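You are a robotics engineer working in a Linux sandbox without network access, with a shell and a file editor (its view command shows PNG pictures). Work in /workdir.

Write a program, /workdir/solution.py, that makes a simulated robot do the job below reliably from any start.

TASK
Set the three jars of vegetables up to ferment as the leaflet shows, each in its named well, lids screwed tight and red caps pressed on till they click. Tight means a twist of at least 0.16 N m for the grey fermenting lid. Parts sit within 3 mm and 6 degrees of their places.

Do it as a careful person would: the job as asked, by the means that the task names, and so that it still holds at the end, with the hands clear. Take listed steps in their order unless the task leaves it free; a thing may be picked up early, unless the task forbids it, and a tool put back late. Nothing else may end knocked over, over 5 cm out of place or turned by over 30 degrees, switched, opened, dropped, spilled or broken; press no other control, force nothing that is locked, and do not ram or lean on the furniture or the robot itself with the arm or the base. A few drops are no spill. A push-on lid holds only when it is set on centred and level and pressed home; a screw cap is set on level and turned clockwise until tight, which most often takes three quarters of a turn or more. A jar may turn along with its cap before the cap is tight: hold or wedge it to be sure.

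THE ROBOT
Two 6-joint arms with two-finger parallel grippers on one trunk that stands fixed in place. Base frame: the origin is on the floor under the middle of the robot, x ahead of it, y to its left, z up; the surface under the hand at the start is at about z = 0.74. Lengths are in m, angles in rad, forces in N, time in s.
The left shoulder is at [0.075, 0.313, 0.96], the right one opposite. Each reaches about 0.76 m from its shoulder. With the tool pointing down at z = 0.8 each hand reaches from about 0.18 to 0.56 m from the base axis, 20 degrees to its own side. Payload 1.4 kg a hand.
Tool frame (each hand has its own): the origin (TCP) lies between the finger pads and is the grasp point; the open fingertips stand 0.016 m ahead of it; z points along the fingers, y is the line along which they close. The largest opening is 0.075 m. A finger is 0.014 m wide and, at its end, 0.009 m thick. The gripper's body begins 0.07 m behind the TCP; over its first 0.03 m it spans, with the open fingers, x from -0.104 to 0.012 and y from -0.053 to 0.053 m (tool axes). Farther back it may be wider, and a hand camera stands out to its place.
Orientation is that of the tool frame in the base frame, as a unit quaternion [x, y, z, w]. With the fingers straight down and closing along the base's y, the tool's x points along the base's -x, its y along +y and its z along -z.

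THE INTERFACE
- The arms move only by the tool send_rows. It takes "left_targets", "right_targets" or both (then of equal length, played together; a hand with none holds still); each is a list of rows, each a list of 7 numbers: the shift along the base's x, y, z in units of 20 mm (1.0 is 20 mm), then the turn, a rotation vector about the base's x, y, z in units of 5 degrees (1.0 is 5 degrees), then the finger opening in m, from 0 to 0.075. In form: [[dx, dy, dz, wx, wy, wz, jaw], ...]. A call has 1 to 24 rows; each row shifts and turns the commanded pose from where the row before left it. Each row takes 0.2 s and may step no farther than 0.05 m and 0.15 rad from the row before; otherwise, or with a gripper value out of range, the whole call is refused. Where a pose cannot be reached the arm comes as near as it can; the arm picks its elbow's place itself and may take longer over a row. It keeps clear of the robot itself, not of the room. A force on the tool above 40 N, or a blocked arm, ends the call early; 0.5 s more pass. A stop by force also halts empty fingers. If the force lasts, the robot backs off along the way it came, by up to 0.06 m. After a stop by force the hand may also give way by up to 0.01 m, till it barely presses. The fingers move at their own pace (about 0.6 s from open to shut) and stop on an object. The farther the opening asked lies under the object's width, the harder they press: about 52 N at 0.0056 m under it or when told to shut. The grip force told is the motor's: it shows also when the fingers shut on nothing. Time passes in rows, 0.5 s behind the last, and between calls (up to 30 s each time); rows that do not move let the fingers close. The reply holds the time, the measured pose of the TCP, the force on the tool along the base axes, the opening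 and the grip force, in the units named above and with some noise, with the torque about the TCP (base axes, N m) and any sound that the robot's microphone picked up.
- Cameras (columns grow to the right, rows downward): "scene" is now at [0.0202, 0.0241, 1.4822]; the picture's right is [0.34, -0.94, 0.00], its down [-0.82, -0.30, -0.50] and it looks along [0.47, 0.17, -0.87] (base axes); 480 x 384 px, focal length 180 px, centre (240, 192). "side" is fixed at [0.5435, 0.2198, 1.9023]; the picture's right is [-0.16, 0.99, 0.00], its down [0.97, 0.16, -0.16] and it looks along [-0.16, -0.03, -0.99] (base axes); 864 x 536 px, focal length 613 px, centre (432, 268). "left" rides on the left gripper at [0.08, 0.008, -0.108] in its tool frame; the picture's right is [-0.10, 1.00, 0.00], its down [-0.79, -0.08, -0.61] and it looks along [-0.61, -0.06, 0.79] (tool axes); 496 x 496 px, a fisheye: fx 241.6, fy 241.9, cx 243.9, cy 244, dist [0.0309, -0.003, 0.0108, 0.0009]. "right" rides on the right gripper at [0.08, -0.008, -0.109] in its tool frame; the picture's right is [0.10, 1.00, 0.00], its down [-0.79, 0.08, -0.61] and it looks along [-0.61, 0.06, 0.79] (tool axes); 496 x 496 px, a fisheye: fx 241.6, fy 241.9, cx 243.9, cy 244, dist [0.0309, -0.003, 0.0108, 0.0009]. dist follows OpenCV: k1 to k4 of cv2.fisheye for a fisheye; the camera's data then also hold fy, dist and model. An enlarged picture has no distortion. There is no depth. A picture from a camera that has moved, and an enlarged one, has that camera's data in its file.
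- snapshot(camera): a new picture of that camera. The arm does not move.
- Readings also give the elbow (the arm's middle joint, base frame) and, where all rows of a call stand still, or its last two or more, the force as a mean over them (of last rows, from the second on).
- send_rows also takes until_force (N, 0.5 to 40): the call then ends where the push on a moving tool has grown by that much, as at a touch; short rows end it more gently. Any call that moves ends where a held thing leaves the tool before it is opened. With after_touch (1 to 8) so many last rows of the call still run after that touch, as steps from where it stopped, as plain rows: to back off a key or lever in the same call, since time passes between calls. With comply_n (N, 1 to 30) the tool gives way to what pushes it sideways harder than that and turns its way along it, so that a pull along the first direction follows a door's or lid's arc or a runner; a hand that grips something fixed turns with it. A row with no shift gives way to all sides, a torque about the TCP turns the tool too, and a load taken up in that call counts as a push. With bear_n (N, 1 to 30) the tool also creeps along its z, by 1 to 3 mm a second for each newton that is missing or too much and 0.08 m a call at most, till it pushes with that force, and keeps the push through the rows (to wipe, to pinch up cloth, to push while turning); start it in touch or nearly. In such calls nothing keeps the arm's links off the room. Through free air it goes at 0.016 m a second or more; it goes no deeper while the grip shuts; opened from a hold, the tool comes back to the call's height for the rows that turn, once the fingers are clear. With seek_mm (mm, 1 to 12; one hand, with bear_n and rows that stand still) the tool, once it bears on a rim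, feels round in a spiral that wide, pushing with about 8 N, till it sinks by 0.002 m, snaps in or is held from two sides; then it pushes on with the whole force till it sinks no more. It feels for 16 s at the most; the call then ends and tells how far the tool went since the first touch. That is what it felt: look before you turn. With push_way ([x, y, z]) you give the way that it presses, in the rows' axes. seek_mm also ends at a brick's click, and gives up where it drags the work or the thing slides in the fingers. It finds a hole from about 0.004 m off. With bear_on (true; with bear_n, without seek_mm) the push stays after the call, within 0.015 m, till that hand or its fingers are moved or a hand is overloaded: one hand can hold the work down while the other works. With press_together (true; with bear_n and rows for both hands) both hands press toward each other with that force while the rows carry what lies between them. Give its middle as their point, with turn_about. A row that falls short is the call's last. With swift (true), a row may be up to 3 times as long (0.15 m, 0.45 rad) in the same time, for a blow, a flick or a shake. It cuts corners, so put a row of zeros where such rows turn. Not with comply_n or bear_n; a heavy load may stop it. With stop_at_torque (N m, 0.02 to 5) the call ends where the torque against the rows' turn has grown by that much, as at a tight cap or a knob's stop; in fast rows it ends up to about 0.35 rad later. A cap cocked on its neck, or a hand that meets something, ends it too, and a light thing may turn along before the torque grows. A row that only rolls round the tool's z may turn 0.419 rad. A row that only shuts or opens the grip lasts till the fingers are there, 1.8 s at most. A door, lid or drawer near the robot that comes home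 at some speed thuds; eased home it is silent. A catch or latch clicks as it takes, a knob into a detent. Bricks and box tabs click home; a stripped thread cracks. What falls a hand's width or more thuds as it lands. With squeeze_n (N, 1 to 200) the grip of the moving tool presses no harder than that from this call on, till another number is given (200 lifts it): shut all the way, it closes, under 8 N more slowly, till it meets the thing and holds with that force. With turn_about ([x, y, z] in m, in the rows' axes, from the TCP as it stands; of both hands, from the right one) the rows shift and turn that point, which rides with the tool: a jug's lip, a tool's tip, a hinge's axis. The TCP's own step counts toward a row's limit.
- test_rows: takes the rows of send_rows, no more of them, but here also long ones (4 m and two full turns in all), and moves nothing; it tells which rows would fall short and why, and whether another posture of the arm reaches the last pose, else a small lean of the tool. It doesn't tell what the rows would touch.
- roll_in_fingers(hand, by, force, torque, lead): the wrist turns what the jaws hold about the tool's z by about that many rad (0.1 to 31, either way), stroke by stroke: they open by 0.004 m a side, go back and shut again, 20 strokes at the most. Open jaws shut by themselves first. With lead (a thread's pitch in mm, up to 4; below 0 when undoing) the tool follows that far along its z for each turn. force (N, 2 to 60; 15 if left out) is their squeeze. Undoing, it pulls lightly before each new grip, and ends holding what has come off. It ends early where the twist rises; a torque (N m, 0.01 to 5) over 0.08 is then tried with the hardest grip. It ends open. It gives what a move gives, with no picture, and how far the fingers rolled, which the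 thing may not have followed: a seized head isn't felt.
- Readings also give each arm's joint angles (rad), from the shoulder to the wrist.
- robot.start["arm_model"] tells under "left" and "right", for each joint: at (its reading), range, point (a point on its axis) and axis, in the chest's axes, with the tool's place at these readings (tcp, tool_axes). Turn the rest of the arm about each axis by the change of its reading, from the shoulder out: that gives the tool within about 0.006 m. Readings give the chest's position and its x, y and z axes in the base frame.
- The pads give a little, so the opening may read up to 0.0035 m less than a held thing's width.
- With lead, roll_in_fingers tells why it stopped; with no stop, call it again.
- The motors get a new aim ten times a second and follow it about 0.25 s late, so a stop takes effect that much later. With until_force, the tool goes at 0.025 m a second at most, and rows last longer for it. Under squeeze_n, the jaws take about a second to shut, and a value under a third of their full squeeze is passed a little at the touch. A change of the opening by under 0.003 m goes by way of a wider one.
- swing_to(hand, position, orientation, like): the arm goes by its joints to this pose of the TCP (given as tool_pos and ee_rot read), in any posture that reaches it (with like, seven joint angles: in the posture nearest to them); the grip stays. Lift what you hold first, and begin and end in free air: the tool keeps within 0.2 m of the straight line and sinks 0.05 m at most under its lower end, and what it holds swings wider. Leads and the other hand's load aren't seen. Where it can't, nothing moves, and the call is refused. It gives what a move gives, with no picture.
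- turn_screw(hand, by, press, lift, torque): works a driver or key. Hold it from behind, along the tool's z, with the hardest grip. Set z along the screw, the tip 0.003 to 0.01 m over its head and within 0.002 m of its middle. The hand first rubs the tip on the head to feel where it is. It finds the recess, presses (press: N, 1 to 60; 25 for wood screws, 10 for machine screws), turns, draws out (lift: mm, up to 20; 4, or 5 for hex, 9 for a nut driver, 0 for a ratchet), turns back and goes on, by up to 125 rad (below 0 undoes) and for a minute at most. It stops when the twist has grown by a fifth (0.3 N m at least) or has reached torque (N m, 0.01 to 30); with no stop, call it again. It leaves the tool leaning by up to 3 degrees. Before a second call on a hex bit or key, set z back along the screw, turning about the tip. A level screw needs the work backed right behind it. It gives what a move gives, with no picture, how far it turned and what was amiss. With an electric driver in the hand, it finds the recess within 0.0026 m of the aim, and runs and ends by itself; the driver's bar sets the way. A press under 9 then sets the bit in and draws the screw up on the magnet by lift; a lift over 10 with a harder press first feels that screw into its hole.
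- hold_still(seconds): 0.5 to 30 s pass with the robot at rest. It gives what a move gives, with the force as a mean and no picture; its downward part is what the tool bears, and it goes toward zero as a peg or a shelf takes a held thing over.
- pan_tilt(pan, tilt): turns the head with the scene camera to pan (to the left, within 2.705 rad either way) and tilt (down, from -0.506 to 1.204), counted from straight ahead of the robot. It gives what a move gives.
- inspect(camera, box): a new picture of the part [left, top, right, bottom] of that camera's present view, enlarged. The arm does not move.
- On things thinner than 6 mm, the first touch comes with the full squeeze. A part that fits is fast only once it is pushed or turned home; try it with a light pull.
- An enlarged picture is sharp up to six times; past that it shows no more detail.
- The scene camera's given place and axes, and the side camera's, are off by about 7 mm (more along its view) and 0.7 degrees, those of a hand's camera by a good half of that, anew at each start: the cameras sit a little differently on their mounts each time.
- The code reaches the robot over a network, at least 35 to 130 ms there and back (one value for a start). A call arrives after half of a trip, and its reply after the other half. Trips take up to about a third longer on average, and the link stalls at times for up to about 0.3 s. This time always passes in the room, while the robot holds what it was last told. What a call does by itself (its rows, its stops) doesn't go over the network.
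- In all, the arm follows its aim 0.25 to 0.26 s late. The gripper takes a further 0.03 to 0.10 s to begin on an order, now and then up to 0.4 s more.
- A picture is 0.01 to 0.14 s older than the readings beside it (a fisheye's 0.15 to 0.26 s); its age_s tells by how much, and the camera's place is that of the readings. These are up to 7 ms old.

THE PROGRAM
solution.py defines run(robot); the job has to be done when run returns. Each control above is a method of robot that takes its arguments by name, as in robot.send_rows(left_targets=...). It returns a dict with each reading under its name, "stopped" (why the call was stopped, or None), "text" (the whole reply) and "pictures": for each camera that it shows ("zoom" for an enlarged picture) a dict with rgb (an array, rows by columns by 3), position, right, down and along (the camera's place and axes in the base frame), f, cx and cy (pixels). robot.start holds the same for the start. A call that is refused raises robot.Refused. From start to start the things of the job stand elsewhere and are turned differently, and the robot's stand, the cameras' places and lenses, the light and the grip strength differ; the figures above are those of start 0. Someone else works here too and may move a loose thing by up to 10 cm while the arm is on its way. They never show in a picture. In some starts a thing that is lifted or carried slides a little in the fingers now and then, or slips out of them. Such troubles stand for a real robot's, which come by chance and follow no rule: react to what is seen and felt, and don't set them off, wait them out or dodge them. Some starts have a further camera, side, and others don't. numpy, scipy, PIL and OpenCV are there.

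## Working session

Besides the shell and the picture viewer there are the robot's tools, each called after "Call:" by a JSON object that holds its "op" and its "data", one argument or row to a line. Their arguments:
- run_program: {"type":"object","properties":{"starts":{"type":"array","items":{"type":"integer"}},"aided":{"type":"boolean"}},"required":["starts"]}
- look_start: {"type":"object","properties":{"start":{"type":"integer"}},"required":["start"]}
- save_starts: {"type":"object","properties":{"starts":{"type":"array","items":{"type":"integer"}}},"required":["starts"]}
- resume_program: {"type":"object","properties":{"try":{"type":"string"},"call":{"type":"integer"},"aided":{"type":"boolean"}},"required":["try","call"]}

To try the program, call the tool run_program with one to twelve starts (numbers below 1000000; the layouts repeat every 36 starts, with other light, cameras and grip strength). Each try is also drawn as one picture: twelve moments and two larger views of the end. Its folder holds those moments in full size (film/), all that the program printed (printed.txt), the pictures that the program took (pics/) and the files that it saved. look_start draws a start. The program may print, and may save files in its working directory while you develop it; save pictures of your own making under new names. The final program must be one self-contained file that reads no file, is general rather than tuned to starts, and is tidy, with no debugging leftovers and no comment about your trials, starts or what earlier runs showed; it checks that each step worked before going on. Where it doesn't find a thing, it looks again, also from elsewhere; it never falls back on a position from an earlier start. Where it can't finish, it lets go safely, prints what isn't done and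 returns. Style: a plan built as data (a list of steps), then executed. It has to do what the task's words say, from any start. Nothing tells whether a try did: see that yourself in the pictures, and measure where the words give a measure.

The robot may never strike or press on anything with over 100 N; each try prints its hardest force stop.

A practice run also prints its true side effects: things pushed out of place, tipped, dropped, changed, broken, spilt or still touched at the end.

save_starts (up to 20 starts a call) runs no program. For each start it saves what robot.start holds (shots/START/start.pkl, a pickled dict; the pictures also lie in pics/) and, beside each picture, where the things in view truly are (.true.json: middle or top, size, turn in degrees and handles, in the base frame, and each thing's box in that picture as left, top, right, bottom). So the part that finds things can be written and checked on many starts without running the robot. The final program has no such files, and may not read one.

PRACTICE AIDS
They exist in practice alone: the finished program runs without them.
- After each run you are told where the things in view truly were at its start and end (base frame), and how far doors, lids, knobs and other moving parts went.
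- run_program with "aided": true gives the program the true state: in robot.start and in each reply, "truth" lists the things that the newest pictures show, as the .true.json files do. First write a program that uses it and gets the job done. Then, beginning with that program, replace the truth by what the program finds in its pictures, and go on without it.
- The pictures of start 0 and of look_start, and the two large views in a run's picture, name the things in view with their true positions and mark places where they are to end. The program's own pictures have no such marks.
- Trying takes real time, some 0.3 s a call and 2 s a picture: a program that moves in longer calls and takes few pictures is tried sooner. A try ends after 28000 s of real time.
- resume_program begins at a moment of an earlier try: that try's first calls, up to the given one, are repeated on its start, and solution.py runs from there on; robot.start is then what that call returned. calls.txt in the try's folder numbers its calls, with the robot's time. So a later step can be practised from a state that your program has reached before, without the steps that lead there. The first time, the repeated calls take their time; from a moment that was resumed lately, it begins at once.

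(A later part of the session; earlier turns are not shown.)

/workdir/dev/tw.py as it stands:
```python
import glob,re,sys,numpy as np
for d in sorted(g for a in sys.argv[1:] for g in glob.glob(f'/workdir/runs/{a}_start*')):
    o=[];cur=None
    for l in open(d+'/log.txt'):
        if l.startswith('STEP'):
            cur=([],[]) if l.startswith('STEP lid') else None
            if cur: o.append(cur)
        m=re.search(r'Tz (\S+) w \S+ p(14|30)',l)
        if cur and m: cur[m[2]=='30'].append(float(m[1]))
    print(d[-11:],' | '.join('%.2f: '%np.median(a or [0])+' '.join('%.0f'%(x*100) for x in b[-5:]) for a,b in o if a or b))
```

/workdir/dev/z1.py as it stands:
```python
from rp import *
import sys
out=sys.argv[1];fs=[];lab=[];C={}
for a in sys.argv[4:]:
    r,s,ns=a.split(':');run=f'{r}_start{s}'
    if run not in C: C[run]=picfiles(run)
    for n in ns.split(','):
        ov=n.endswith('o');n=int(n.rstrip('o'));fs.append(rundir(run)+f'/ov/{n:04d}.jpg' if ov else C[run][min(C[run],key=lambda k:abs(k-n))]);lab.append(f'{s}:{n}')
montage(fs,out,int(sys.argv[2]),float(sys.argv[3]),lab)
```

Call:
{"op": "run_program", "data": {
  "starts": [402,403,404,406,407,409,410,412,413,414,416,418]
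}}

```text
start 402: the program ran to its end; ended at 1029 s after 601 calls; force stops 0; side effects: none; picture: runs/041_start402/film.png
truly, at the start (base frame, m): fermenting jar stand middle [0.442, 0.196, 0.754], turned -85.0 degrees; kraut jar middle [0.419, 0.572, 0.792], turned 98.0 degrees; stoneware weight middle [0.567, 0.438, 0.755], turned 56.0 degrees; clear airlock middle [0.407, -0.016, 0.774], turned 74.0 degrees; yellow airlock float middle [0.661, -0.096, 0.755], turned -124.0 degrees; beet jar middle [0.419, 0.445, 0.792], turned -113.0 degrees; stoneware weight middle [0.647, 0.553, 0.755], turned -56.0 degrees; clear airlock middle [0.474, -0.171, 0.774], turned 66.0 degrees; yellow airlock float middle [0.367, -0.213, 0.755], turned 136.0 degrees; carrot jar middle [0.531, 0.541, 0.792], turned 34.0 degrees; stoneware weight middle [0.332, 0.628, 0.755], turned -96.0 degrees; clear airlock middle [0.49, 0.003, 0.774], turned 8.0 degrees; yellow airlock float middle [0.404, -0.161, 0.755], turned 1.0 degrees; grey fermenting lid middle [0.574, 0.323, 0.754], turned -68.0 degrees; red airlock cap middle [0.31, 0.136, 0.746], turned -46.0 degrees; grey fermenting lid middle [0.579, 0.161, 0.754], turned 19.0 degrees
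truly, at the end (base frame, m): fermenting jar stand middle [0.442, 0.196, 0.754], turned -85.0 degrees; kraut jar middle [0.432, 0.297, 0.802], turned 34.0 degrees; stoneware weight middle [0.442, 0.198, 0.837], turned 0.0 degrees; clear airlock middle [0.433, 0.297, 0.889], turned 116.0 degrees; yellow airlock float middle [0.451, 0.1, 0.895], turned -95.0 degrees; beet jar middle [0.442, 0.198, 0.802], turned -175.0 degrees; stoneware weight middle [0.45, 0.099, 0.837], turned -132.0 degrees; clear airlock middle [0.451, 0.098, 0.889], turned 94.0 degrees; yellow airlock float middle [0.441, 0.198, 0.895], turned 179.0 degrees; carrot jar middle [0.451, 0.098, 0.802], turned -47.0 degrees; stoneware weight middle [0.431, 0.298, 0.837], turned -172.0 degrees; clear airlock middle [0.442, 0.198, 0.889], turned 27.0 degrees; yellow airlock float middle [0.432, 0.297, 0.895], turned 53.0 degrees; grey fermenting lid middle [0.432, 0.297, 0.856], turned -81.0 degrees; red airlock cap middle [0.433, 0.297, 0.92], turned -12.0 degrees; grey fermenting lid middle [0.442, 0.198, 0.856], turned 22.0 degrees
undone 0

start 403: the program ran to its end; ended at 1075 s after 644 calls; force stops 0; side effects: none; picture: runs/041_start403/film.png
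truly, at the start (base frame, m): fermenting jar stand middle [0.42, 0.115, 0.754], turned -90.0 degrees; kraut jar middle [0.389, 0.363, 0.792], turned -11.0 degrees; stoneware weight middle [0.499, 0.341, 0.755], turned -177.0 degrees; clear airlock middle [0.49, -0.162, 0.774], turned 45.0 degrees; yellow airlock float middle [0.607, -0.035, 0.755], turned 105.0 degrees; beet jar middle [0.59, 0.352, 0.792], turned -163.0 degrees; stoneware weight middle [0.544, 0.441, 0.755], turned -29.0 degrees; clear airlock middle [0.41, -0.361, 0.774], turned -36.0 degrees; yellow airlock float middle [0.455, -0.212, 0.755], turned -92.0 degrees; carrot jar middle [0.706, 0.41, 0.792], turned 52.0 degrees; stoneware weight middle [0.619, 0.507, 0.755], turned 16.0 degrees; clear airlock middle [0.533, -0.016, 0.774], turned -3.0 degrees; yellow airlock float middle [0.431, -0.159, 0.755], turned 89.0 degrees; grey fermenting lid middle [0.537, 0.251, 0.754], turned -138.0 degrees; red airlock cap middle [0.319, 0.207, 0.746], turned 127.0 degrees; grey fermenting lid middle [0.399, -0.097, 0.754], turned -78.0 degrees
truly, at the end (base frame, m): fermenting jar stand middle [0.42, 0.115, 0.754], turned -90.0 degrees; kraut jar middle [0.418, 0.215, 0.802], turned -61.0 degrees; stoneware weight middle [0.417, 0.215, 0.837], turned 138.0 degrees; clear airlock middle [0.419, 0.117, 0.889], turned 76.0 degrees; yellow airlock float middle [0.419, 0.119, 0.895], turned 104.0 degrees; beet jar middle [0.419, 0.117, 0.802], turned 114.0 degrees; stoneware weight middle [0.418, 0.118, 0.837], turned -123.0 degrees; clear airlock middle [0.418, 0.017, 0.889], turned 17.0 degrees; yellow airlock float middle [0.419, 0.014, 0.895], turned -61.0 degrees; carrot jar middle [0.418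, 0.017, 0.802], turned -18.0 degrees; stoneware weight middle [0.419, 0.017, 0.837], turned -97.0 degrees; clear airlock middle [0.419, 0.215, 0.889], turned 34.0 degrees; yellow airlock float middle [0.418, 0.214, 0.895], turned 127.0 degrees; grey fermenting lid middle [0.419, 0.117, 0.856], turned 159.0 degrees; red airlock cap middle [0.419, 0.117, 0.92], turned 152.0 degrees; grey fermenting lid middle [0.418, 0.215, 0.856], turned -67.0 degrees
undone 0

start 404: the program ran to its end; ended at 1075 s after 601 calls; force stops 0; side effects: none; picture: runs/041_start404/film.png
truly, at the start (base frame, m): fermenting jar stand middle [0.313, 0.157, 0.754], turned 88.0 degrees; kraut jar middle [0.389, 0.633, 0.792], turned -68.0 degrees; stoneware weight middle [0.284, 0.37, 0.755], turned 26.0 degrees; clear airlock middle [0.641, -0.174, 0.774], turned 20.0 degrees; yellow airlock float middle [0.341, -0.04, 0.755], turned -59.0 degrees; beet jar middle [0.563, 0.501, 0.792], turned -60.0 degrees; stoneware weight middle [0.495, 0.332, 0.755], turned 83.0 degrees; clear airlock middle [0.483, 0.138, 0.774], turned 165.0 degrees; yellow airlock float middle [0.384, -0.258, 0.755], turned -166.0 degrees; carrot jar middle [0.362, 0.426, 0.792], turned -90.0 degrees; stoneware weight middle [0.472, 0.495, 0.755], turned 44.0 degrees; clear airlock middle [0.566, -0.293, 0.774], turned -158.0 degrees; yellow airlock float middle [0.31, -0.366, 0.755], turned -9.0 degrees; grey fermenting lid middle [0.447, 0.233, 0.754], turned -142.0 degrees; red airlock cap middle [0.481, 0.015, 0.746], turned 79.0 degrees; grey fermenting lid middle [0.342, -0.147, 0.754], turned 67.0 degrees
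truly, at the end (base frame, m): fermenting jar stand middle [0.313, 0.157, 0.754], turned 88.0 degrees; kraut jar middle [0.308, 0.059, 0.802], turned 174.0 degrees; stoneware weight middle [0.315, 0.259, 0.837], turned -83.0 degrees; clear airlock middle [0.316, 0.259, 0.889], turned 81.0 degrees; yellow airlock float middle [0.308, 0.058, 0.895], turned -60.0 degrees; beet jar middle [0.312, 0.159, 0.802], turned -165.0 degrees; stoneware weight middle [0.308, 0.059, 0.837], turned 7.0 degrees; clear airlock middle [0.308, 0.059, 0.889], turned 142.0 degrees; yellow airlock float middle [0.311, 0.157, 0.895], turned -111.0 degrees; carrot jar middle [0.317, 0.259, 0.802], turned -174.0 degrees; stoneware weight middle [0.311, 0.16, 0.837], turned -66.0 degrees; clear airlock middle [0.311, 0.159, 0.889], turned -104.0 degrees; yellow airlock float middle [0.319, 0.259, 0.895], turned 83.0 degrees; grey fermenting lid middle [0.312, 0.159, 0.856], turned 176.0 degrees; red airlock cap middle [0.308, 0.059, 0.92], turned 68.0 degrees; grey fermenting lid middle [0.308, 0.059, 0.856], turned 69.0 degrees
undone 0

start 406: the program ran to its end; ended at 1002 s after 601 calls; force stops 1, the hardest at 52 N; side effects: none; picture: runs/041_start406/film.png
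truly, at the start (base frame, m): fermenting jar stand middle [0.315, 0.06, 0.754], turned -93.0 degrees; kraut jar middle [0.479, 0.512, 0.792], turned -91.0 degrees; stoneware weight middle [0.428, 0.154, 0.755], turned -101.0 degrees; clear airlock middle [0.687, -0.229, 0.774], turned 174.0 degrees; yellow airlock float middle [0.272, -0.236, 0.755], turned 50.0 degrees; beet jar middle [0.352, 0.339, 0.792], turned -38.0 degrees; stoneware weight middle [0.308, 0.258, 0.755], turned 7.0 degrees; clear airlock middle [0.321, -0.297, 0.774], turned 79.0 degrees; yellow airlock float middle [0.463, -0.084, 0.755], turned -90.0 degrees; carrot jar middle [0.516, 0.354, 0.792], turned -90.0 degrees; stoneware weight middle [0.369, 0.466, 0.755], turned -56.0 degrees; clear airlock middle [0.317, -0.415, 0.774], turned -125.0 degrees; yellow airlock float middle [0.474, -0.377, 0.755], turned 82.0 degrees; grey fermenting lid middle [0.484, 0.253, 0.754], turned 165.0 degrees; red airlock cap middle [0.387, -0.301, 0.746], turned 32.0 degrees; grey fermenting lid middle [0.434, -0.002, 0.754], turned -6.0 degrees
truly, at the end (base frame, m): fermenting jar stand middle [0.315, 0.06, 0.754], turned -93.0 degrees; kraut jar middle [0.323, 0.161, 0.802], turned -171.0 degrees; stoneware weight middle [0.316, 0.058, 0.837], turned -165.0 degrees; clear airlock middle [0.308, -0.041, 0.889], turned -125.0 degrees; yellow airlock float middle [0.308, -0.039, 0.895], turned 42.0 degrees; beet jar middle [0.316, 0.058, 0.802], turned -146.0 degrees; stoneware weight middle [0.308, -0.041, 0.837], turned -97.0 degrees; clear airlock middle [0.316, 0.058, 0.889], turned 136.0 degrees; yellow airlock float middle [0.324, 0.159, 0.895], turned -73.0 degrees; carrot jar middle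 [0.308, -0.041, 0.802], turned -180.0 degrees; clear airlock middle [0.323, 0.16, 0.889], turned -13.0 degrees; yellow airlock float middle [0.315, 0.058, 0.895], turned -177.0 degrees; grey fermenting lid middle [0.323, 0.161, 0.856], turned 118.0 degrees; red airlock cap middle [0.316, 0.058, 0.92], turned 86.0 degrees; grey fermenting lid middle [0.316, 0.058, 0.856], turned -47.0 degrees; red airlock cap middle [0.308, -0.041, 0.92], turned -68.0 degrees
undone 0

start 407: the program ran to its end; ended at 949 s after 563 calls; force stops 0; side effects: none; picture: runs/041_start407/film.png
truly, at the start (base frame, m): fermenting jar stand middle [0.389, 0.22, 0.754], turned -95.0 degrees; kraut jar middle [0.502, 0.629, 0.792], turned 100.0 degrees; stoneware weight middle [0.411, 0.437, 0.755], turned 7.0 degrees; clear airlock middle [0.618, -0.135, 0.774], turned -177.0 degrees; yellow airlock float middle [0.42, 0.027, 0.755], turned -150.0 degrees; beet jar middle [0.497, 0.162, 0.792], turned 177.0 degrees; stoneware weight middle [0.33, 0.432, 0.755], turned -167.0 degrees; clear airlock middle [0.326, 0.013, 0.774], turned -8.0 degrees; yellow airlock float middle [0.278, 0.011, 0.755], turned -98.0 degrees; carrot jar middle [0.654, 0.504, 0.792], turned 178.0 degrees; stoneware weight middle [0.383, 0.72, 0.755], turned -136.0 degrees; clear airlock middle [0.289, 0.079, 0.774], turned 98.0 degrees; yellow airlock float middle [0.591, -0.064, 0.755], turned 103.0 degrees; grey fermenting lid middle [0.53, 0.303, 0.754], turned 165.0 degrees; red airlock cap middle [0.407, -0.096, 0.746], turned 56.0 degrees; grey fermenting lid middle [0.526, 0.398, 0.754], turned -57.0 degrees
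truly, at the end (base frame, m): fermenting jar stand middle [0.389, 0.22, 0.754], turned -95.0 degrees; kraut jar middle [0.397, 0.318, 0.802], turned 39.0 degrees; stoneware weight middle [0.387, 0.222, 0.837], turned -81.0 degrees; clear airlock middle [0.38, 0.119, 0.889], turned -142.0 degrees; yellow airlock float middle [0.399, 0.317, 0.895], turned -109.0 degrees; beet jar middle [0.387, 0.222, 0.802], turned 129.0 degrees; stoneware weight middle [0.397, 0.319, 0.837], turned 143.0 degrees; clear airlock middle [0.398, 0.318, 0.889], turned 43.0 degrees; yellow airlock float middle [0.388, 0.22, 0.895], turned -58.0 degrees; carrot jar middle [0.38, 0.119, 0.802], turned 116.0 degrees; stoneware weight middle [0.379, 0.12, 0.837], turned 112.0 degrees; clear airlock middle [0.387, 0.221, 0.889], turned 136.0 degrees; yellow airlock float middle [0.379, 0.119, 0.895], turned 125.0 degrees; grey fermenting lid middle [0.38, 0.119, 0.856], turned 63.0 degrees; red airlock cap middle [0.398, 0.318, 0.92], turned 109.0 degrees; grey fermenting lid middle [0.397, 0.318, 0.856], turned -92.0 degrees
undone 0

start 409: the program ran to its end; ended at 983 s after 600 calls; force stops 0; side effects: none; picture: runs/041_start409/film.png
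truly, at the start (base frame, m): fermenting jar stand middle [0.416, 0.222, 0.754], turned -90.0 degrees; kraut jar middle [0.509, 0.611, 0.792], turned -106.0 degrees; stoneware weight middle [0.432, 0.528, 0.755], turned -162.0 degrees; clear airlock middle [0.559, 0.079, 0.774], turned 102.0 degrees; yellow airlock float middle [0.493, -0.016, 0.755], turned -70.0 degrees; beet jar middle [0.548, 0.278, 0.792], turned 99.0 degrees; stoneware weight middle [0.325, 0.171, 0.755], turned -169.0 degrees; clear airlock middle [0.52, -0.142, 0.774], turned 53.0 degrees; yellow airlock float middle [0.337, -0.233, 0.755], turned -144.0 degrees; carrot jar middle [0.591, 0.37, 0.792], turned 94.0 degrees; stoneware weight middle [0.421, 0.687, 0.755], turned 41.0 degrees; clear airlock middle [0.513, -0.26, 0.774], turned 66.0 degrees; yellow airlock float middle [0.581, 0.032, 0.755], turned -93.0 degrees; grey fermenting lid middle [0.723, 0.507, 0.754], turned 178.0 degrees; red airlock cap middle [0.418, -0.015, 0.746], turned 176.0 degrees; grey fermenting lid middle [0.536, 0.477, 0.754], turned 29.0 degrees
truly, at the end (base frame, m): fermenting jar stand middle [0.416, 0.223, 0.754], turned -90.0 degrees; kraut jar middle [0.416, 0.324, 0.802], turned -164.0 degrees; stoneware weight middle [0.415, 0.325, 0.837], turned 144.0 degrees; clear airlock middle [0.416, 0.324, 0.889], turned 137.0 degrees; yellow airlock float middle [0.415, 0.324, 0.895], turned -30.0 degrees; beet jar middle [0.417, 0.223, 0.802], turned 38.0 degrees; stoneware weight middle [0.418, 0.124, 0.837], turned -121.0 degrees; clear airlock middle [0.417, 0.124, 0.889], turned 84.0 degrees; yellow airlock float middle [0.417, 0.124, 0.895], turned -108.0 degrees; carrot jar middle [0.417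, 0.124, 0.802], turned 32.0 degrees; stoneware weight middle [0.417, 0.223, 0.837], turned -71.0 degrees; clear airlock middle [0.417, 0.223, 0.889], turned 141.0 degrees; yellow airlock float middle [0.416, 0.222, 0.895], turned -48.0 degrees; grey fermenting lid middle [0.416, 0.324, 0.856], turned 141.0 degrees; red airlock cap middle [0.416, 0.324, 0.92], turned -138.0 degrees; grey fermenting lid middle [0.417, 0.223, 0.856], turned -55.0 degrees
undone 0

start 410: the program ran to its end; ended at 1039 s after 618 calls; force stops 0; side effects: none; picture: runs/041_start410/film.png
truly, at the start (base frame, m): fermenting jar stand middle [0.377, 0.15, 0.754], turned -92.0 degrees; kraut jar middle [0.371, 0.48, 0.792], turned 46.0 degrees; stoneware weight middle [0.379, 0.367, 0.755], turned -134.0 degrees; clear airlock middle [0.689, -0.208, 0.774], turned -112.0 degrees; yellow airlock float middle [0.361, -0.05, 0.755], turned -74.0 degrees; beet jar middle [0.469, 0.418, 0.792], turned 39.0 degrees; stoneware weight middle [0.378, 0.62, 0.755], turned -151.0 degrees; clear airlock middle [0.468, -0.197, 0.774], turned 11.0 degrees; yellow airlock float middle [0.406, -0.068, 0.755], turned 130.0 degrees; carrot jar middle [0.571, 0.462, 0.792], turned -86.0 degrees; stoneware weight middle [0.496, 0.513, 0.755], turned 20.0 degrees; clear airlock middle [0.499, -0.303, 0.774], turned -49.0 degrees; yellow airlock float middle [0.326, -0.262, 0.755], turned 150.0 degrees; grey fermenting lid middle [0.682, 0.471, 0.754], turned 14.0 degrees; red airlock cap middle [0.303, -0.055, 0.746], turned 40.0 degrees; grey fermenting lid middle [0.517, 0.235, 0.754], turned 172.0 degrees
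truly, at the end (base frame, m): fermenting jar stand middle [0.377, 0.15, 0.754], turned -92.0 degrees; kraut jar middle [0.38, 0.249, 0.802], turned -19.0 degrees; stoneware weight middle [0.379, 0.25, 0.837], turned -180.0 degrees; clear airlock middle [0.375, 0.052, 0.889], turned -89.0 degrees; yellow airlock float middle [0.38, 0.248, 0.895], turned -33.0 degrees; beet jar middle [0.376, 0.152, 0.802], turned -49.0 degrees; stoneware weight middle [0.375, 0.053, 0.837], turned 98.0 degrees; clear airlock middle [0.376, 0.152, 0.889], turned 52.0 degrees; yellow airlock float middle [0.377, 0.153, 0.895], turned 151.0 degrees; carrot jar middle [0.375, 0.052, 0.802], turned -153.0 degrees; stoneware weight middle [0.376, 0.152, 0.837], turned -79.0 degrees; clear airlock middle [0.379, 0.249, 0.889], turned 12.0 degrees; yellow airlock float middle [0.376, 0.051, 0.895], turned 175.0 degrees; grey fermenting lid middle [0.375, 0.052, 0.856], turned -65.0 degrees; red airlock cap middle [0.376, 0.152, 0.92], turned 72.0 degrees; grey fermenting lid middle [0.376, 0.152, 0.856], turned 138.0 degrees
undone 0

start 412: the program ran to its end; ended at 1182 s after 683 calls; force stops 0; side effects: none; picture: runs/041_start412/film.png
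truly, at the start (base frame, m): fermenting jar stand middle [0.434, 0.221, 0.754], turned -90.0 degrees; kraut jar middle [0.486, 0.688, 0.792], turned -56.0 degrees; stoneware weight middle [0.564, 0.362, 0.755], turned -96.0 degrees; clear airlock middle [0.721, -0.09, 0.774], turned 22.0 degrees; yellow airlock float middle [0.391, -0.012, 0.755], turned -3.0 degrees; beet jar middle [0.428, 0.487, 0.792], turned -107.0 degrees; stoneware weight middle [0.483, 0.595, 0.755], turned -11.0 degrees; clear airlock middle [0.621, -0.03, 0.774], turned 168.0 degrees; yellow airlock float middle [0.445, 0.024, 0.755], turned -129.0 degrees; carrot jar middle [0.62, 0.616, 0.792], turned -93.0 degrees; stoneware weight middle [0.378, 0.61, 0.755], turned 110.0 degrees; clear airlock middle [0.61, -0.215, 0.774], turned 138.0 degrees; yellow airlock float middle [0.384, -0.119, 0.755], turned 85.0 degrees; grey fermenting lid middle [0.572, 0.441, 0.754], turned 61.0 degrees; red airlock cap middle [0.468, -0.206, 0.746], turned -86.0 degrees; grey fermenting lid middle [0.561, 0.185, 0.754], turned -69.0 degrees
truly, at the end (base frame, m): fermenting jar stand middle [0.434, 0.221, 0.754], turned -90.0 degrees; kraut jar middle [0.433, 0.321, 0.802], turned -143.0 degrees; stoneware weight middle [0.434, 0.123, 0.837], turned -161.0 degrees; clear airlock middle [0.436, 0.122, 0.889], turned 67.0 degrees; yellow airlock float middle [0.434, 0.321, 0.895], turned 44.0 degrees; beet jar middle [0.436, 0.221, 0.802], turned -171.0 degrees; stoneware weight middle [0.433, 0.32, 0.837], turned -71.0 degrees; clear airlock middle [0.436, 0.221, 0.889], turned -155.0 degrees; yellow airlock float middle [0.436, 0.221, 0.895], turned -106.0 degrees; carrot jar middle [0.436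, 0.122, 0.802], turned 179.0 degrees; clear airlock middle [0.433, 0.321, 0.889], turned -135.0 degrees; yellow airlock float middle [0.436, 0.122, 0.895], turned 112.0 degrees; grey fermenting lid middle [0.433, 0.321, 0.856], turned 22.0 degrees; red airlock cap middle [0.436, 0.122, 0.92], turned -51.0 degrees; grey fermenting lid middle [0.436, 0.221, 0.856], turned -64.0 degrees; red airlock cap middle [0.433, 0.321, 0.92], turned 68.0 degrees
undone 0

start 413: the program ran to its end; ended at 1015 s after 699 calls; force stops 0; side effects: ferment beet broken; picture: runs/041_start413/film.png
truly, at the start (base frame, m): fermenting jar stand middle [0.396, 0.301, 0.754], turned -83.0 degrees; kraut jar middle [0.421, 0.7, 0.792], turned -35.0 degrees; stoneware weight middle [0.527, 0.694, 0.755], turned 163.0 degrees; clear airlock middle [0.331, 0.024, 0.774], turned -143.0 degrees; yellow airlock float middle [0.56, -0.247, 0.755], turned -117.0 degrees; beet jar middle [0.536, 0.474, 0.792], turned 143.0 degrees; stoneware weight middle [0.58, 0.58, 0.755], turned -169.0 degrees; clear airlock middle [0.483, -0.238, 0.774], turned 77.0 degrees; yellow airlock float middle [0.342, 0.116, 0.755], turned 79.0 degrees; carrot jar middle [0.697, 0.555, 0.792], turned -23.0 degrees; stoneware weight middle [0.383, 0.582, 0.755], turned -55.0 degrees; clear airlock middle [0.511, -0.125, 0.774], turned 22.0 degrees; yellow airlock float middle [0.42, -0.238, 0.755], turned -20.0 degrees; grey fermenting lid middle [0.533, 0.371, 0.754], turned 34.0 degrees; red airlock cap middle [0.489, 0.079, 0.746], turned -144.0 degrees; grey fermenting lid middle [0.532, 0.258, 0.754], turned 9.0 degrees
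truly, at the end (base frame, m): fermenting jar stand middle [0.396, 0.301, 0.754], turned -83.0 degrees; kraut jar middle [0.382, 0.398, 0.802], turned -80.0 degrees; stoneware weight middle [0.527, 0.694, 0.755], turned 163.0 degrees; clear airlock middle [0.382, 0.398, 0.889], turned -80.0 degrees; yellow airlock float middle [0.41, 0.202, 0.895], turned -55.0 degrees; beet jar middle [-10.417, 3.829, -60.04], turned -155.0 degrees; stoneware weight middle [0.411, 0.203, 0.837], turned 99.0 degrees; clear airlock middle [0.483, -0.238, 0.774], turned 77.0 degrees; yellow airlock float middle [0.383, 0.398, 0.895], turned 129.0 degrees; carrot jar middle [0.41, 0.203, 0.802], turned -114.0 degrees; stoneware weight middle [0.381, 0.398, 0.837], turned -105.0 degrees; clear airlock middle [0.41, 0.203, 0.889], turned 68.0 degrees; yellow airlock float middle [0.42, -0.238, 0.755], turned -20.0 degrees; grey fermenting lid middle [0.41, 0.203, 0.856], turned -31.0 degrees; red airlock cap middle [0.41, 0.203, 0.92], turned -128.0 degrees; grey fermenting lid middle [0.382, 0.398, 0.856], turned 5.0 degrees
undone 6

start 414: the program ran to its end; ended at 1061 s after 624 calls; force stops 0; side effects: none; picture: runs/041_start414/film.png
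truly, at the start (base frame, m): fermenting jar stand middle [0.395, 0.208, 0.754], turned 86.0 degrees; kraut jar middle [0.366, 0.558, 0.792], turned 19.0 degrees; stoneware weight middle [0.412, 0.687, 0.755], turned -63.0 degrees; clear airlock middle [0.613, -0.12, 0.774], turned 5.0 degrees; yellow airlock float middle [0.371, -0.171, 0.755], turned 159.0 degrees; beet jar middle [0.528, 0.321, 0.792], turned -136.0 degrees; stoneware weight middle [0.388, 0.432, 0.755], turned -119.0 degrees; clear airlock middle [0.443, -0.093, 0.774], turned 170.0 degrees; yellow airlock float middle [0.292, -0.037, 0.755], turned -117.0 degrees; carrot jar middle [0.532, 0.418, 0.792], turned 27.0 degrees; stoneware weight middle [0.521, 0.595, 0.755], turned -115.0 degrees; clear airlock middle [0.423, 0.008, 0.774], turned -24.0 degrees; yellow airlock float middle [0.434, -0.2, 0.755], turned -108.0 degrees; grey fermenting lid middle [0.301, 0.434, 0.754], turned -82.0 degrees; red airlock cap middle [0.502, -0.279, 0.746], turned 171.0 degrees; grey fermenting lid middle [0.534, 0.218, 0.754], turned -78.0 degrees
truly, at the end (base frame, m): fermenting jar stand middle [0.395, 0.208, 0.754], turned 86.0 degrees; kraut jar middle [0.387, 0.11, 0.802], turned -76.0 degrees; stoneware weight middle [0.386, 0.11, 0.837], turned -175.0 degrees; clear airlock middle [0.399, 0.306, 0.889], turned 61.0 degrees; yellow airlock float middle [0.396, 0.209, 0.895], turned -149.0 degrees; beet jar middle [0.394, 0.209, 0.802], turned -179.0 degrees; stoneware weight middle [0.393, 0.208, 0.837], turned 171.0 degrees; clear airlock middle [0.394, 0.209, 0.889], turned -161.0 degrees; yellow airlock float middle [0.388, 0.11, 0.895], turned -93.0 degrees; carrot jar middle [0.399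, 0.307, 0.802], turned -16.0 degrees; stoneware weight middle [0.398, 0.307, 0.837], turned -177.0 degrees; clear airlock middle [0.387, 0.11, 0.889], turned -15.0 degrees; yellow airlock float middle [0.399, 0.308, 0.895], turned -54.0 degrees; grey fermenting lid middle [0.394, 0.209, 0.856], turned -166.0 degrees; red airlock cap middle [0.394, 0.209, 0.92], turned -127.0 degrees; grey fermenting lid middle [0.399, 0.307, 0.856], turned -136.0 degrees
undone 0

start 416: the program ran to its end; ended at 966 s after 562 calls; force stops 0; side effects: none; picture: runs/041_start416/film.png
truly, at the start (base frame, m): fermenting jar stand middle [0.389, 0.278, 0.754], turned -91.0 degrees; kraut jar middle [0.448, 0.72, 0.792], turned 97.0 degrees; stoneware weight middle [0.286, 0.509, 0.755], turned -5.0 degrees; clear airlock middle [0.612, -0.026, 0.774], turned -35.0 degrees; yellow airlock float middle [0.282, -0.186, 0.755], turned -18.0 degrees; beet jar middle [0.434, 0.599, 0.792], turned -13.0 degrees; stoneware weight middle [0.496, 0.496, 0.755], turned 164.0 degrees; clear airlock middle [0.344, -0.198, 0.774], turned -123.0 degrees; yellow airlock float middle [0.274, -0.13, 0.755], turned 102.0 degrees; carrot jar middle [0.365, 0.497, 0.792], turned -53.0 degrees; stoneware weight middle [0.326, 0.64, 0.755], turned -21.0 degrees; clear airlock middle [0.461, -0.152, 0.774], turned 169.0 degrees; yellow airlock float middle [0.271, 0.23, 0.755], turned -28.0 degrees; grey fermenting lid middle [0.513, 0.341, 0.754], turned -24.0 degrees; red airlock cap middle [0.513, 0.257, 0.746], turned 33.0 degrees; grey fermenting lid middle [0.492, 0.151, 0.754], turned 3.0 degrees
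truly, at the end (base frame, m): fermenting jar stand middle [0.389, 0.278, 0.754], turned -91.0 degrees; kraut jar middle [0.392, 0.379, 0.802], turned 40.0 degrees; stoneware weight middle [0.385, 0.179, 0.837], turned -105.0 degrees; clear airlock middle [0.385, 0.178, 0.889], turned -20.0 degrees; yellow airlock float middle [0.388, 0.28, 0.895], turned 43.0 degrees; beet jar middle [0.389, 0.279, 0.802], turned -87.0 degrees; stoneware weight middle [0.39, 0.379, 0.837], turned 123.0 degrees; clear airlock middle [0.391, 0.379, 0.889], turned -49.0 degrees; yellow airlock float middle [0.392, 0.378, 0.895], turned 179.0 degrees; carrot jar middle [0.385, 0.178, 0.802], turned -144.0 degrees; stoneware weight middle [0.388, 0.279, 0.837], turned -108.0 degrees; clear airlock middle [0.389, 0.279, 0.889], turned -146.0 degrees; yellow airlock float middle [0.387, 0.178, 0.895], turned 37.0 degrees; grey fermenting lid middle [0.385, 0.178, 0.856], turned -119.0 degrees; red airlock cap middle [0.385, 0.178, 0.92], turned 70.0 degrees; grey fermenting lid middle [0.389, 0.279, 0.856], turned -50.0 degrees
undone 0

start 418: the program ran to its end; ended at 1383 s after 767 calls; force stops 0; side effects: none; picture: runs/041_start418/film.png
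truly, at the start (base frame, m): fermenting jar stand middle [0.369, 0.174, 0.754], turned 85.0 degrees; kraut jar middle [0.472, 0.453, 0.792], turned 85.0 degrees; stoneware weight middle [0.393, 0.596, 0.755], turned 25.0 degrees; clear airlock middle [0.659, -0.134, 0.757], turned -83.0 degrees; yellow airlock float middle [0.513, -0.3, 0.755], turned -106.0 degrees; beet jar middle [0.523, 0.35, 0.792], turned -93.0 degrees; stoneware weight middle [0.362, 0.444, 0.755], turned -108.0 degrees; clear airlock middle [0.372, -0.364, 0.774], turned 21.0 degrees; yellow airlock float middle [0.724, -0.216, 0.755], turned -76.0 degrees; carrot jar middle [0.519, 0.574, 0.792], turned -20.0 degrees; stoneware weight middle [0.574, 0.47, 0.755], turned 154.0 degrees; clear airlock middle [0.765, -0.154, 0.757], turned -123.0 degrees; yellow airlock float middle [0.583, 0.036, 0.755], turned -172.0 degrees; grey fermenting lid middle [0.523, 0.239, 0.754], turned 2.0 degrees; red airlock cap middle [0.436, -0.171, 0.746], turned -79.0 degrees; grey fermenting lid middle [0.495, 0.143, 0.754], turned -60.0 degrees
truly, at the end (base frame, m): fermenting jar stand middle [0.369, 0.174, 0.754], turned 85.0 degrees; kraut jar middle [0.361, 0.075, 0.802], turned -19.0 degrees; stoneware weight middle [0.36, 0.076, 0.837], turned -101.0 degrees; clear airlock middle [0.379, 0.274, 0.889], turned -58.0 degrees; yellow airlock float middle [0.36, 0.075, 0.895], turned -53.0 degrees; beet jar middle [0.367, 0.176, 0.802], turned -146.0 degrees; stoneware weight middle [0.366, 0.176, 0.837], turned 178.0 degrees; clear airlock middle [0.361, 0.075, 0.889], turned 85.0 degrees; yellow airlock float middle [0.379, 0.274, 0.895], turned -5.0 degrees; carrot jar middle [0.379,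 0.274, 0.802], turned -96.0 degrees; stoneware weight middle [0.378, 0.274, 0.837], turned 88.0 degrees; clear airlock middle [0.367, 0.176, 0.889], turned -31.0 degrees; yellow airlock float middle [0.366, 0.176, 0.895], turned -166.0 degrees; grey fermenting lid middle [0.367, 0.176, 0.856], turned -60.0 degrees; red airlock cap middle [0.367, 0.176, 0.92], turned -32.0 degrees; grey fermenting lid middle [0.379, 0.274, 0.856], turned -69.0 degrees
undone 0
```

```bash
cd /workdir/dev; python sm.py 041 2>&1 | cut -c1-240; python tw.py 041 2>&1 | cut -c1-200
```

```text
== 041_start402
   END carrot jar est[1.1 1.7 0.9]
   UNDONE [] calls 601 cpu 124 wall 1361
== 041_start403
      TEXT 443 stopped in row 6 (left hand): the held thing left the tool; the commanded pose is now the measured one
   float beet  try 0 call 429 | Hindered('the left arm was stopped: stopped in row 6 (left hand): the held thing left the tool; the commanded pose is now the measured one') at ['fit:2400', 'lift:2083', 'rise:1381', 'glide:13
      LOSE float [605.7 -35.6 781.7]
      LOSE cap [312.2 207.2 745.7]
   cap kraut  try 0 call 520 | Moved('the cap is not where it was') at ['fit:2393', 'fetch:2385', 'pick:2137', 'reach_for:2126', 'check_loose:2053']
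   UNDONE [] calls 644 cpu 128 wall 1418
== 041_start404
   END kraut weight est[-0.5 0.9 -1.6]
   END carrot float est[2.1 0.1 0.3]
   UNDONE [] calls 601 cpu 123 wall 1398
== 041_start406
      TEXT 388 stopped in row 5 (right hand): the force on the tool passed its limit at 52 N (the readings are from after the stop); the commanded pose is now the mea
   airlock carrot  try 0 call 379 | Hindered('the right arm was stopped: stopped in row 5 (right hand): the force on the tool passed its limit at 52 N (the readings are from after the stop); the commanded pose is now the measure
   END kraut jar est[1.7 1.1 1.0]
   UNDONE [] calls 601 cpu 110 wall 1311
== 041_start407
   UNDONE [] calls 563 cpu 110 wall 1278
== 041_start409
   airlock kraut  try 0 call 334 | Trouble('one airlock is not where it was') at ['fit:2393', 'fetch:2385', 'pick:2137', 'reach_for:2126', 'check_loose:2057']
   END carrot jar est[2.2 1.8 0.8]
   UNDONE [] calls 600 cpu 124 wall 1334
== 041_start410
      LOSE jar [571.1 465.0 792.4]
   jar carrot  try 0 call 64 | Moved('the jar is not where it was') at ['fit:2393', 'fetch:2385', 'pick:2137', 'reach_for:2126', 'check_loose:2053']
   UNDONE [] calls 618 cpu 128 wall 1394
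== 041_start412
      TEXT 28 stopped in row 10 (left hand): the held thing left the tool; the commanded pose is now the measured one
   jar kraut  try 0 call 14 | Hindered('the left arm was stopped: stopped in row 10 (left hand): the held thing left the tool; the commanded pose is now the measured one') at ['fit:2406', 'go_over:2000', 'travel:1360', 'dr
      LOSE jar [513.7 588.9 857.0]
   END beet jar est[2.1 0.2 0.5]
   END carrot jar est[1.7 1.3 1.1]
   UNDONE [] calls 683 cpu 140 wall 1525
== 041_start413
   jar beet  try 0 call 41 | Hindered('the left arm did not get where it should') at ['fit:2406', 'go_over:2000', 'travel:1360', 'drive:1343']
   jar beet  try 1 call 52 | Moved('the jar has slid in the fingers') at ['fit:2401']
      TEXT 67 heard: crash
      LOSE jar [350.9 699.7 792.5]
      SURVEY missing ['jar']
   jar beet  try 3 call 148 | Trouble('no jar is to be seen') at ['fit:2393', 'fetch:2380']
      SURVEY missing ['jar']
   jar beet  try 4 call 159 | Trouble('no jar is to be seen') at ['fit:2393', 'fetch:2380']
      SURVEY missing ['jar']
   jar beet  try 5 call 236 | Trouble('no jar is to be seen') at ['fit:2393', 'fetch:2380']
      SURVEY missing ['jar']
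   jar beet  try 6 call 247 | Trouble('no jar is to be seen') at ['fit:2393', 'fetch:2380']
      SURVEY missing ['jar']
   jar beet  try 7 call 255 | Trouble('no jar is to be seen') at ['fit:2393', 'fetch:2380']
      SURVEY missing ['jar']
      SURVEY missing ['jar']
   END kraut jar est[-1.8 -1.1 0.6]
   END carrot jar est[1.6 1.4 1.2]
   UNDONE ['jar for the beet', 'weight for the beet', 'lid for the beet', 'airlock for the beet', 'float for the beet', 'cap for the beet'] calls 699 cpu 181 wall 1451
== 041_start414
   float carrot  try 0 call 462 | Moved('the float does not rest as it seemed to') at ['fit:2393', 'fetch:2385', 'pick:2137', 'reach_for:2126', 'check_loose:2047']
   float carrot  try 1 call 467 | Moved('the float does not rest as it seemed to') at ['fit:2393', 'fetch:2387', 'relocate:2161', 'hand_over:2232', 'pick:2137', 'reach_for:2126', 'check_loose:2047']
   UNDONE [] calls 624 cpu 129 wall 1394
== 041_start416
   UNDONE [] calls 562 cpu 114 wall 1300
== 041_start418
      SURVEY missing ['airlock', 'airlock']
   END carrot jar est[2.0 1.0 0.4]
   UNDONE [] calls 767 cpu 185 wall 1764
41_start402 0.05: 7 37 43 | 0.07: 7 36 44 | 0.05: 7 33 38
41_start403 0.07: 5 28 54 | 0.08: 1 27 37 36 | 0.08: 3 28 41 38
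41_start404 0.07: 8 28 54 | 0.06: 6 28 43 40 | 0.08: 7 29 40 43
41_start406 0.06: 4 31 39 | 0.08: 11 29 42 46 | 0.05: 12 32 40
41_start407 0.06: 6 26 49 | 0.08: 10 33 28 34 | 0.08: 9 31 36
41_start409 0.06: 4 31 40 | 0.07: 9 26 46 36 | 0.07: 6 32 35
41_start410 0.07: 6 32 36 | 0.07: 8 33 19 40 | 0.06: 9 33 39
41_start412 0.08: 10 36 37 | 0.06: 6 32 43 | 0.04: 7 27 43 43
41_start413 0.08: 5 34 47 | 0.09: 11 29 44 32
41_start414 0.07: 10 32 47 | 0.06: 11 33 36 | 0.06: 8 35 47
41_start416 0.06: 13 33 54 | 0.06: 12 34 46 | 0.08: 11 35 41
41_start418 0.06: 6 29 41 36 | 0.06: 8 34 41 | 0.04: 6 27 43 51
```

```bash
cd /workdir/runs/041_start413; awk '/^STEP jar for the beet/{f=1} f' log.txt | cut -c1-200 | head -50
```

```text
STEP jar for the beet  try 0 call 41 cpu 17 wall 112
PICK jar left at[539.4 469.4 792.5] cost 0.01 tilt 15 short 0.0 place False
  drv 42 l n23 at[537.0 469.9 881.2] miss[0.5 1.2 1.1] F[-3.9 -1.6 -0.3] Tz -0.03 w 74.9  
  look 43 lid:0.98 wei:0.80 lid:0.89 wei:0.77 jar:0.70 jar:0.84 
  look 44 jar:0.77[0.0 0.3 0.6] 
  drv 45 l n10 at[537.4 468.9 814.3] miss[1.4 0.5 -0.5] F[-4.1 -0.3 -0.2] Tz -0.04 w 74.9  
  look 46 jar:0.74[0.9 0.1 -0.1] 
  drv 47 l n1 at[536.2 468.3 813.3] miss[-0.1 -0.1 0.6] F[0.2 0.0 1.1] Tz -0.01 w 74.9  
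  grip 48 (0.0,) -> 56.7 f 57.8 moved[0.2 0.1 -0.4]
  drv 49 l n5 at[534.0 467.0 834.3] miss[-2.5 -1.5 -3.7] F[0.4 -0.2 -3.6] Tz 0.02 w 56.7  
  drv 50 l n22 at[414.1 294.2 872.3] miss[20.0 -1.7 6.9] F[2.9 -0.6 7.2] Tz 0.05 w 49.6  
TROUBLE Hindered('the left arm did not get where it should') at ['fit:2406', 'go_over:2000', 'travel:1360', 'drive:1343']
PRINT jar for the beet: the left arm did not get where it should
STEP jar for the beet (recover) try 1 call 50 cpu 19 wall 135
  grip 51 (0.0,) -> 49.6 f 55.8 moved[0.2 -0.1 -0.1]
  drv 52 l n8 at[395.3 295.8 908.9] miss[-19.0 1.6 -8.7] F[1.0 0.3 -3.9] Tz 0.03 w 49.6  
STEP jar for the beet  try 1 call 52 cpu 19 wall 139
  drv 53 l n6 at[395.3 295.6 933.6] miss[-0.0 -0.2 -0.3] F[1.1 0.8 -4.3] Tz -0.02 w 49.6  
  look 55 jar:none 
TROUBLE Moved('the jar has slid in the fingers') at ['fit:2401']
PRINT jar for the beet: the jar has slid in the fingers
STEP jar for the beet  try 2 call 55 cpu 20 wall 147
  drv 56 l n6 at[395.4 295.1 959.0] miss[0.0 0.2 -0.1] F[0.9 0.8 -4.1] Tz -0.02 w 49.6  
  drv 57 l n23 at[366.9 701.1 840.4] miss[13.6 3.2 7.8] F[-0.4 -2.8 4.9] Tz 0.11 w 49.9  
  look 58 wei:0.83[-2.6 1.9 -2.8] wei:0.82 wei:0.95 jar:0.79 
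  look 59 jar:none 
  look 61 jar:none 
  drv 62 l n6 at[347.1 702.7 813.3] miss[-6.3 4.9 -3.3] F[0.6 0.5 -1.3] Tz 0.05 w 49.5  
  drv 63 l n3 at[347.7 695.9 813.0] miss[-5.7 -1.9 -4.0] F[-0.2 -0.4 -4.1] Tz -0.01 w 49.5  
  drv 64 l n3 at[353.8 697.8 817.0] miss[-1.0 0.5 -0.0] F[-2.7 -4.3 -2.5] Tz -0.04 w 49.5  
  drv 65 l n2 at[352.1 697.3 811.9] miss[-2.0 -0.8 -0.0] F[-1.9 -2.7 -1.0] Tz -0.01 w 49.5 p0  foot 739.0 true []
  grip 66 (0.0706,) -> 70.5 f 0.2 moved[-1.0 0.6 0.1]
   TEXT 67 heard: crash
  drv 67 l n10 at[347.6 695.7 877.9] miss[-3.2 -2.5 -0.9] F[0.1 1.1 -1.3] Tz -0.00 w 70.5  
  look 68 jar:MISS 
  LOSE jar [350.9 699.7 792.5]
PRINT jar for the beet: the jar does not stay where it was set
STEP jar for the beet (recover) try 3 call 68 cpu 23 wall 181
  drv 69 l n10 at[347.0 697.0 924.6] miss[-0.6 0.6 1.5] F[-3.0 -4.1 -1.8] Tz 0.04 w 70.5  
  drv 70 l n20 at[100.7 614.9 1015.3] miss[-1.2 1.3 2.2] F[0.1 3.0 1.3] Tz -0.02 w 70.5  
  look 72 lea:1.00[-4.6 -0.0 4.8] sta:0.95[0.4 -1.0 -0.4] rac:1.00[-0.9 0.2 1.5] 
  look 78 rac:0.98[-2.4 0.1 3.4] cap:1.00 cap:0.97 cap:1.00 flo:1.00 flo:1.00 air:0.77 air:0.83 air:0.86 
  look 78 lea:1.00 sta:0.87 wel:0.87 wel:1.00 wel:0.99 jar:0.70 cap:0.95 flo:0.99 wei:0.81 lid:0.91 lid:0.97[5.0 -15.5 -0.5] lid:0.94 air:0.79 
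  look 78 sta:0.88 wel:0.85 jar:0.69 jar:0.76 wei:0.84 wei:0.82 wei:0.92 
  look 78 lea:0.98[3.6 -1.5 -0.1] rac:0.99 cap:0.90 cap:1.00 flo:1.00 air:0.78 air:0.88 
  look 78 lea:0.87 sta:0.99 rac:1.00 jar:0.86 lid:0.95 lid:0.94 lid:0.95 
  look 78 lea:1.00 jar:0.84 wei:0.89 wei:0.96 lid:0.93 
  SURVEY missing ['jar']
  drv 79 l n15 at[375.6 653.7 920.9] miss[-0.6 -1.3 -0.3] F[-2.5 -3.5 0.2] Tz 0.00 w 74.4  
  look 80 wei:0.88 wei:0.90 wei:0.88 jar:0.65 
```

View /workdir/runs/041_start413/film.png

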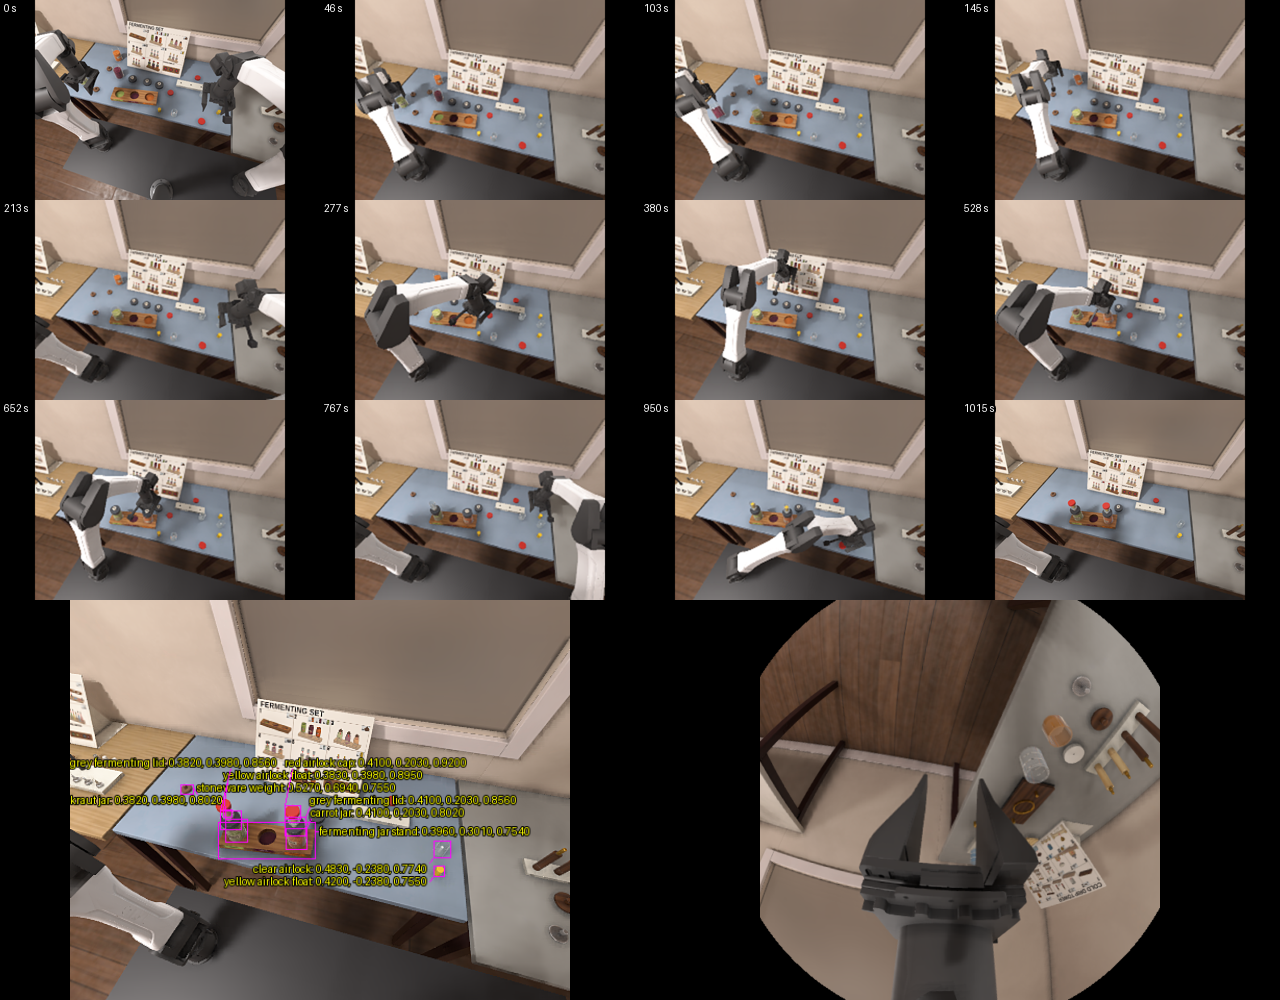

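```bash
cd /workdir/dev; python z1.py m.png 3 0.9 041:413:46o,54,55o,58o,60,68o 2>&1 | tail -3
```

```text
(no output)
```

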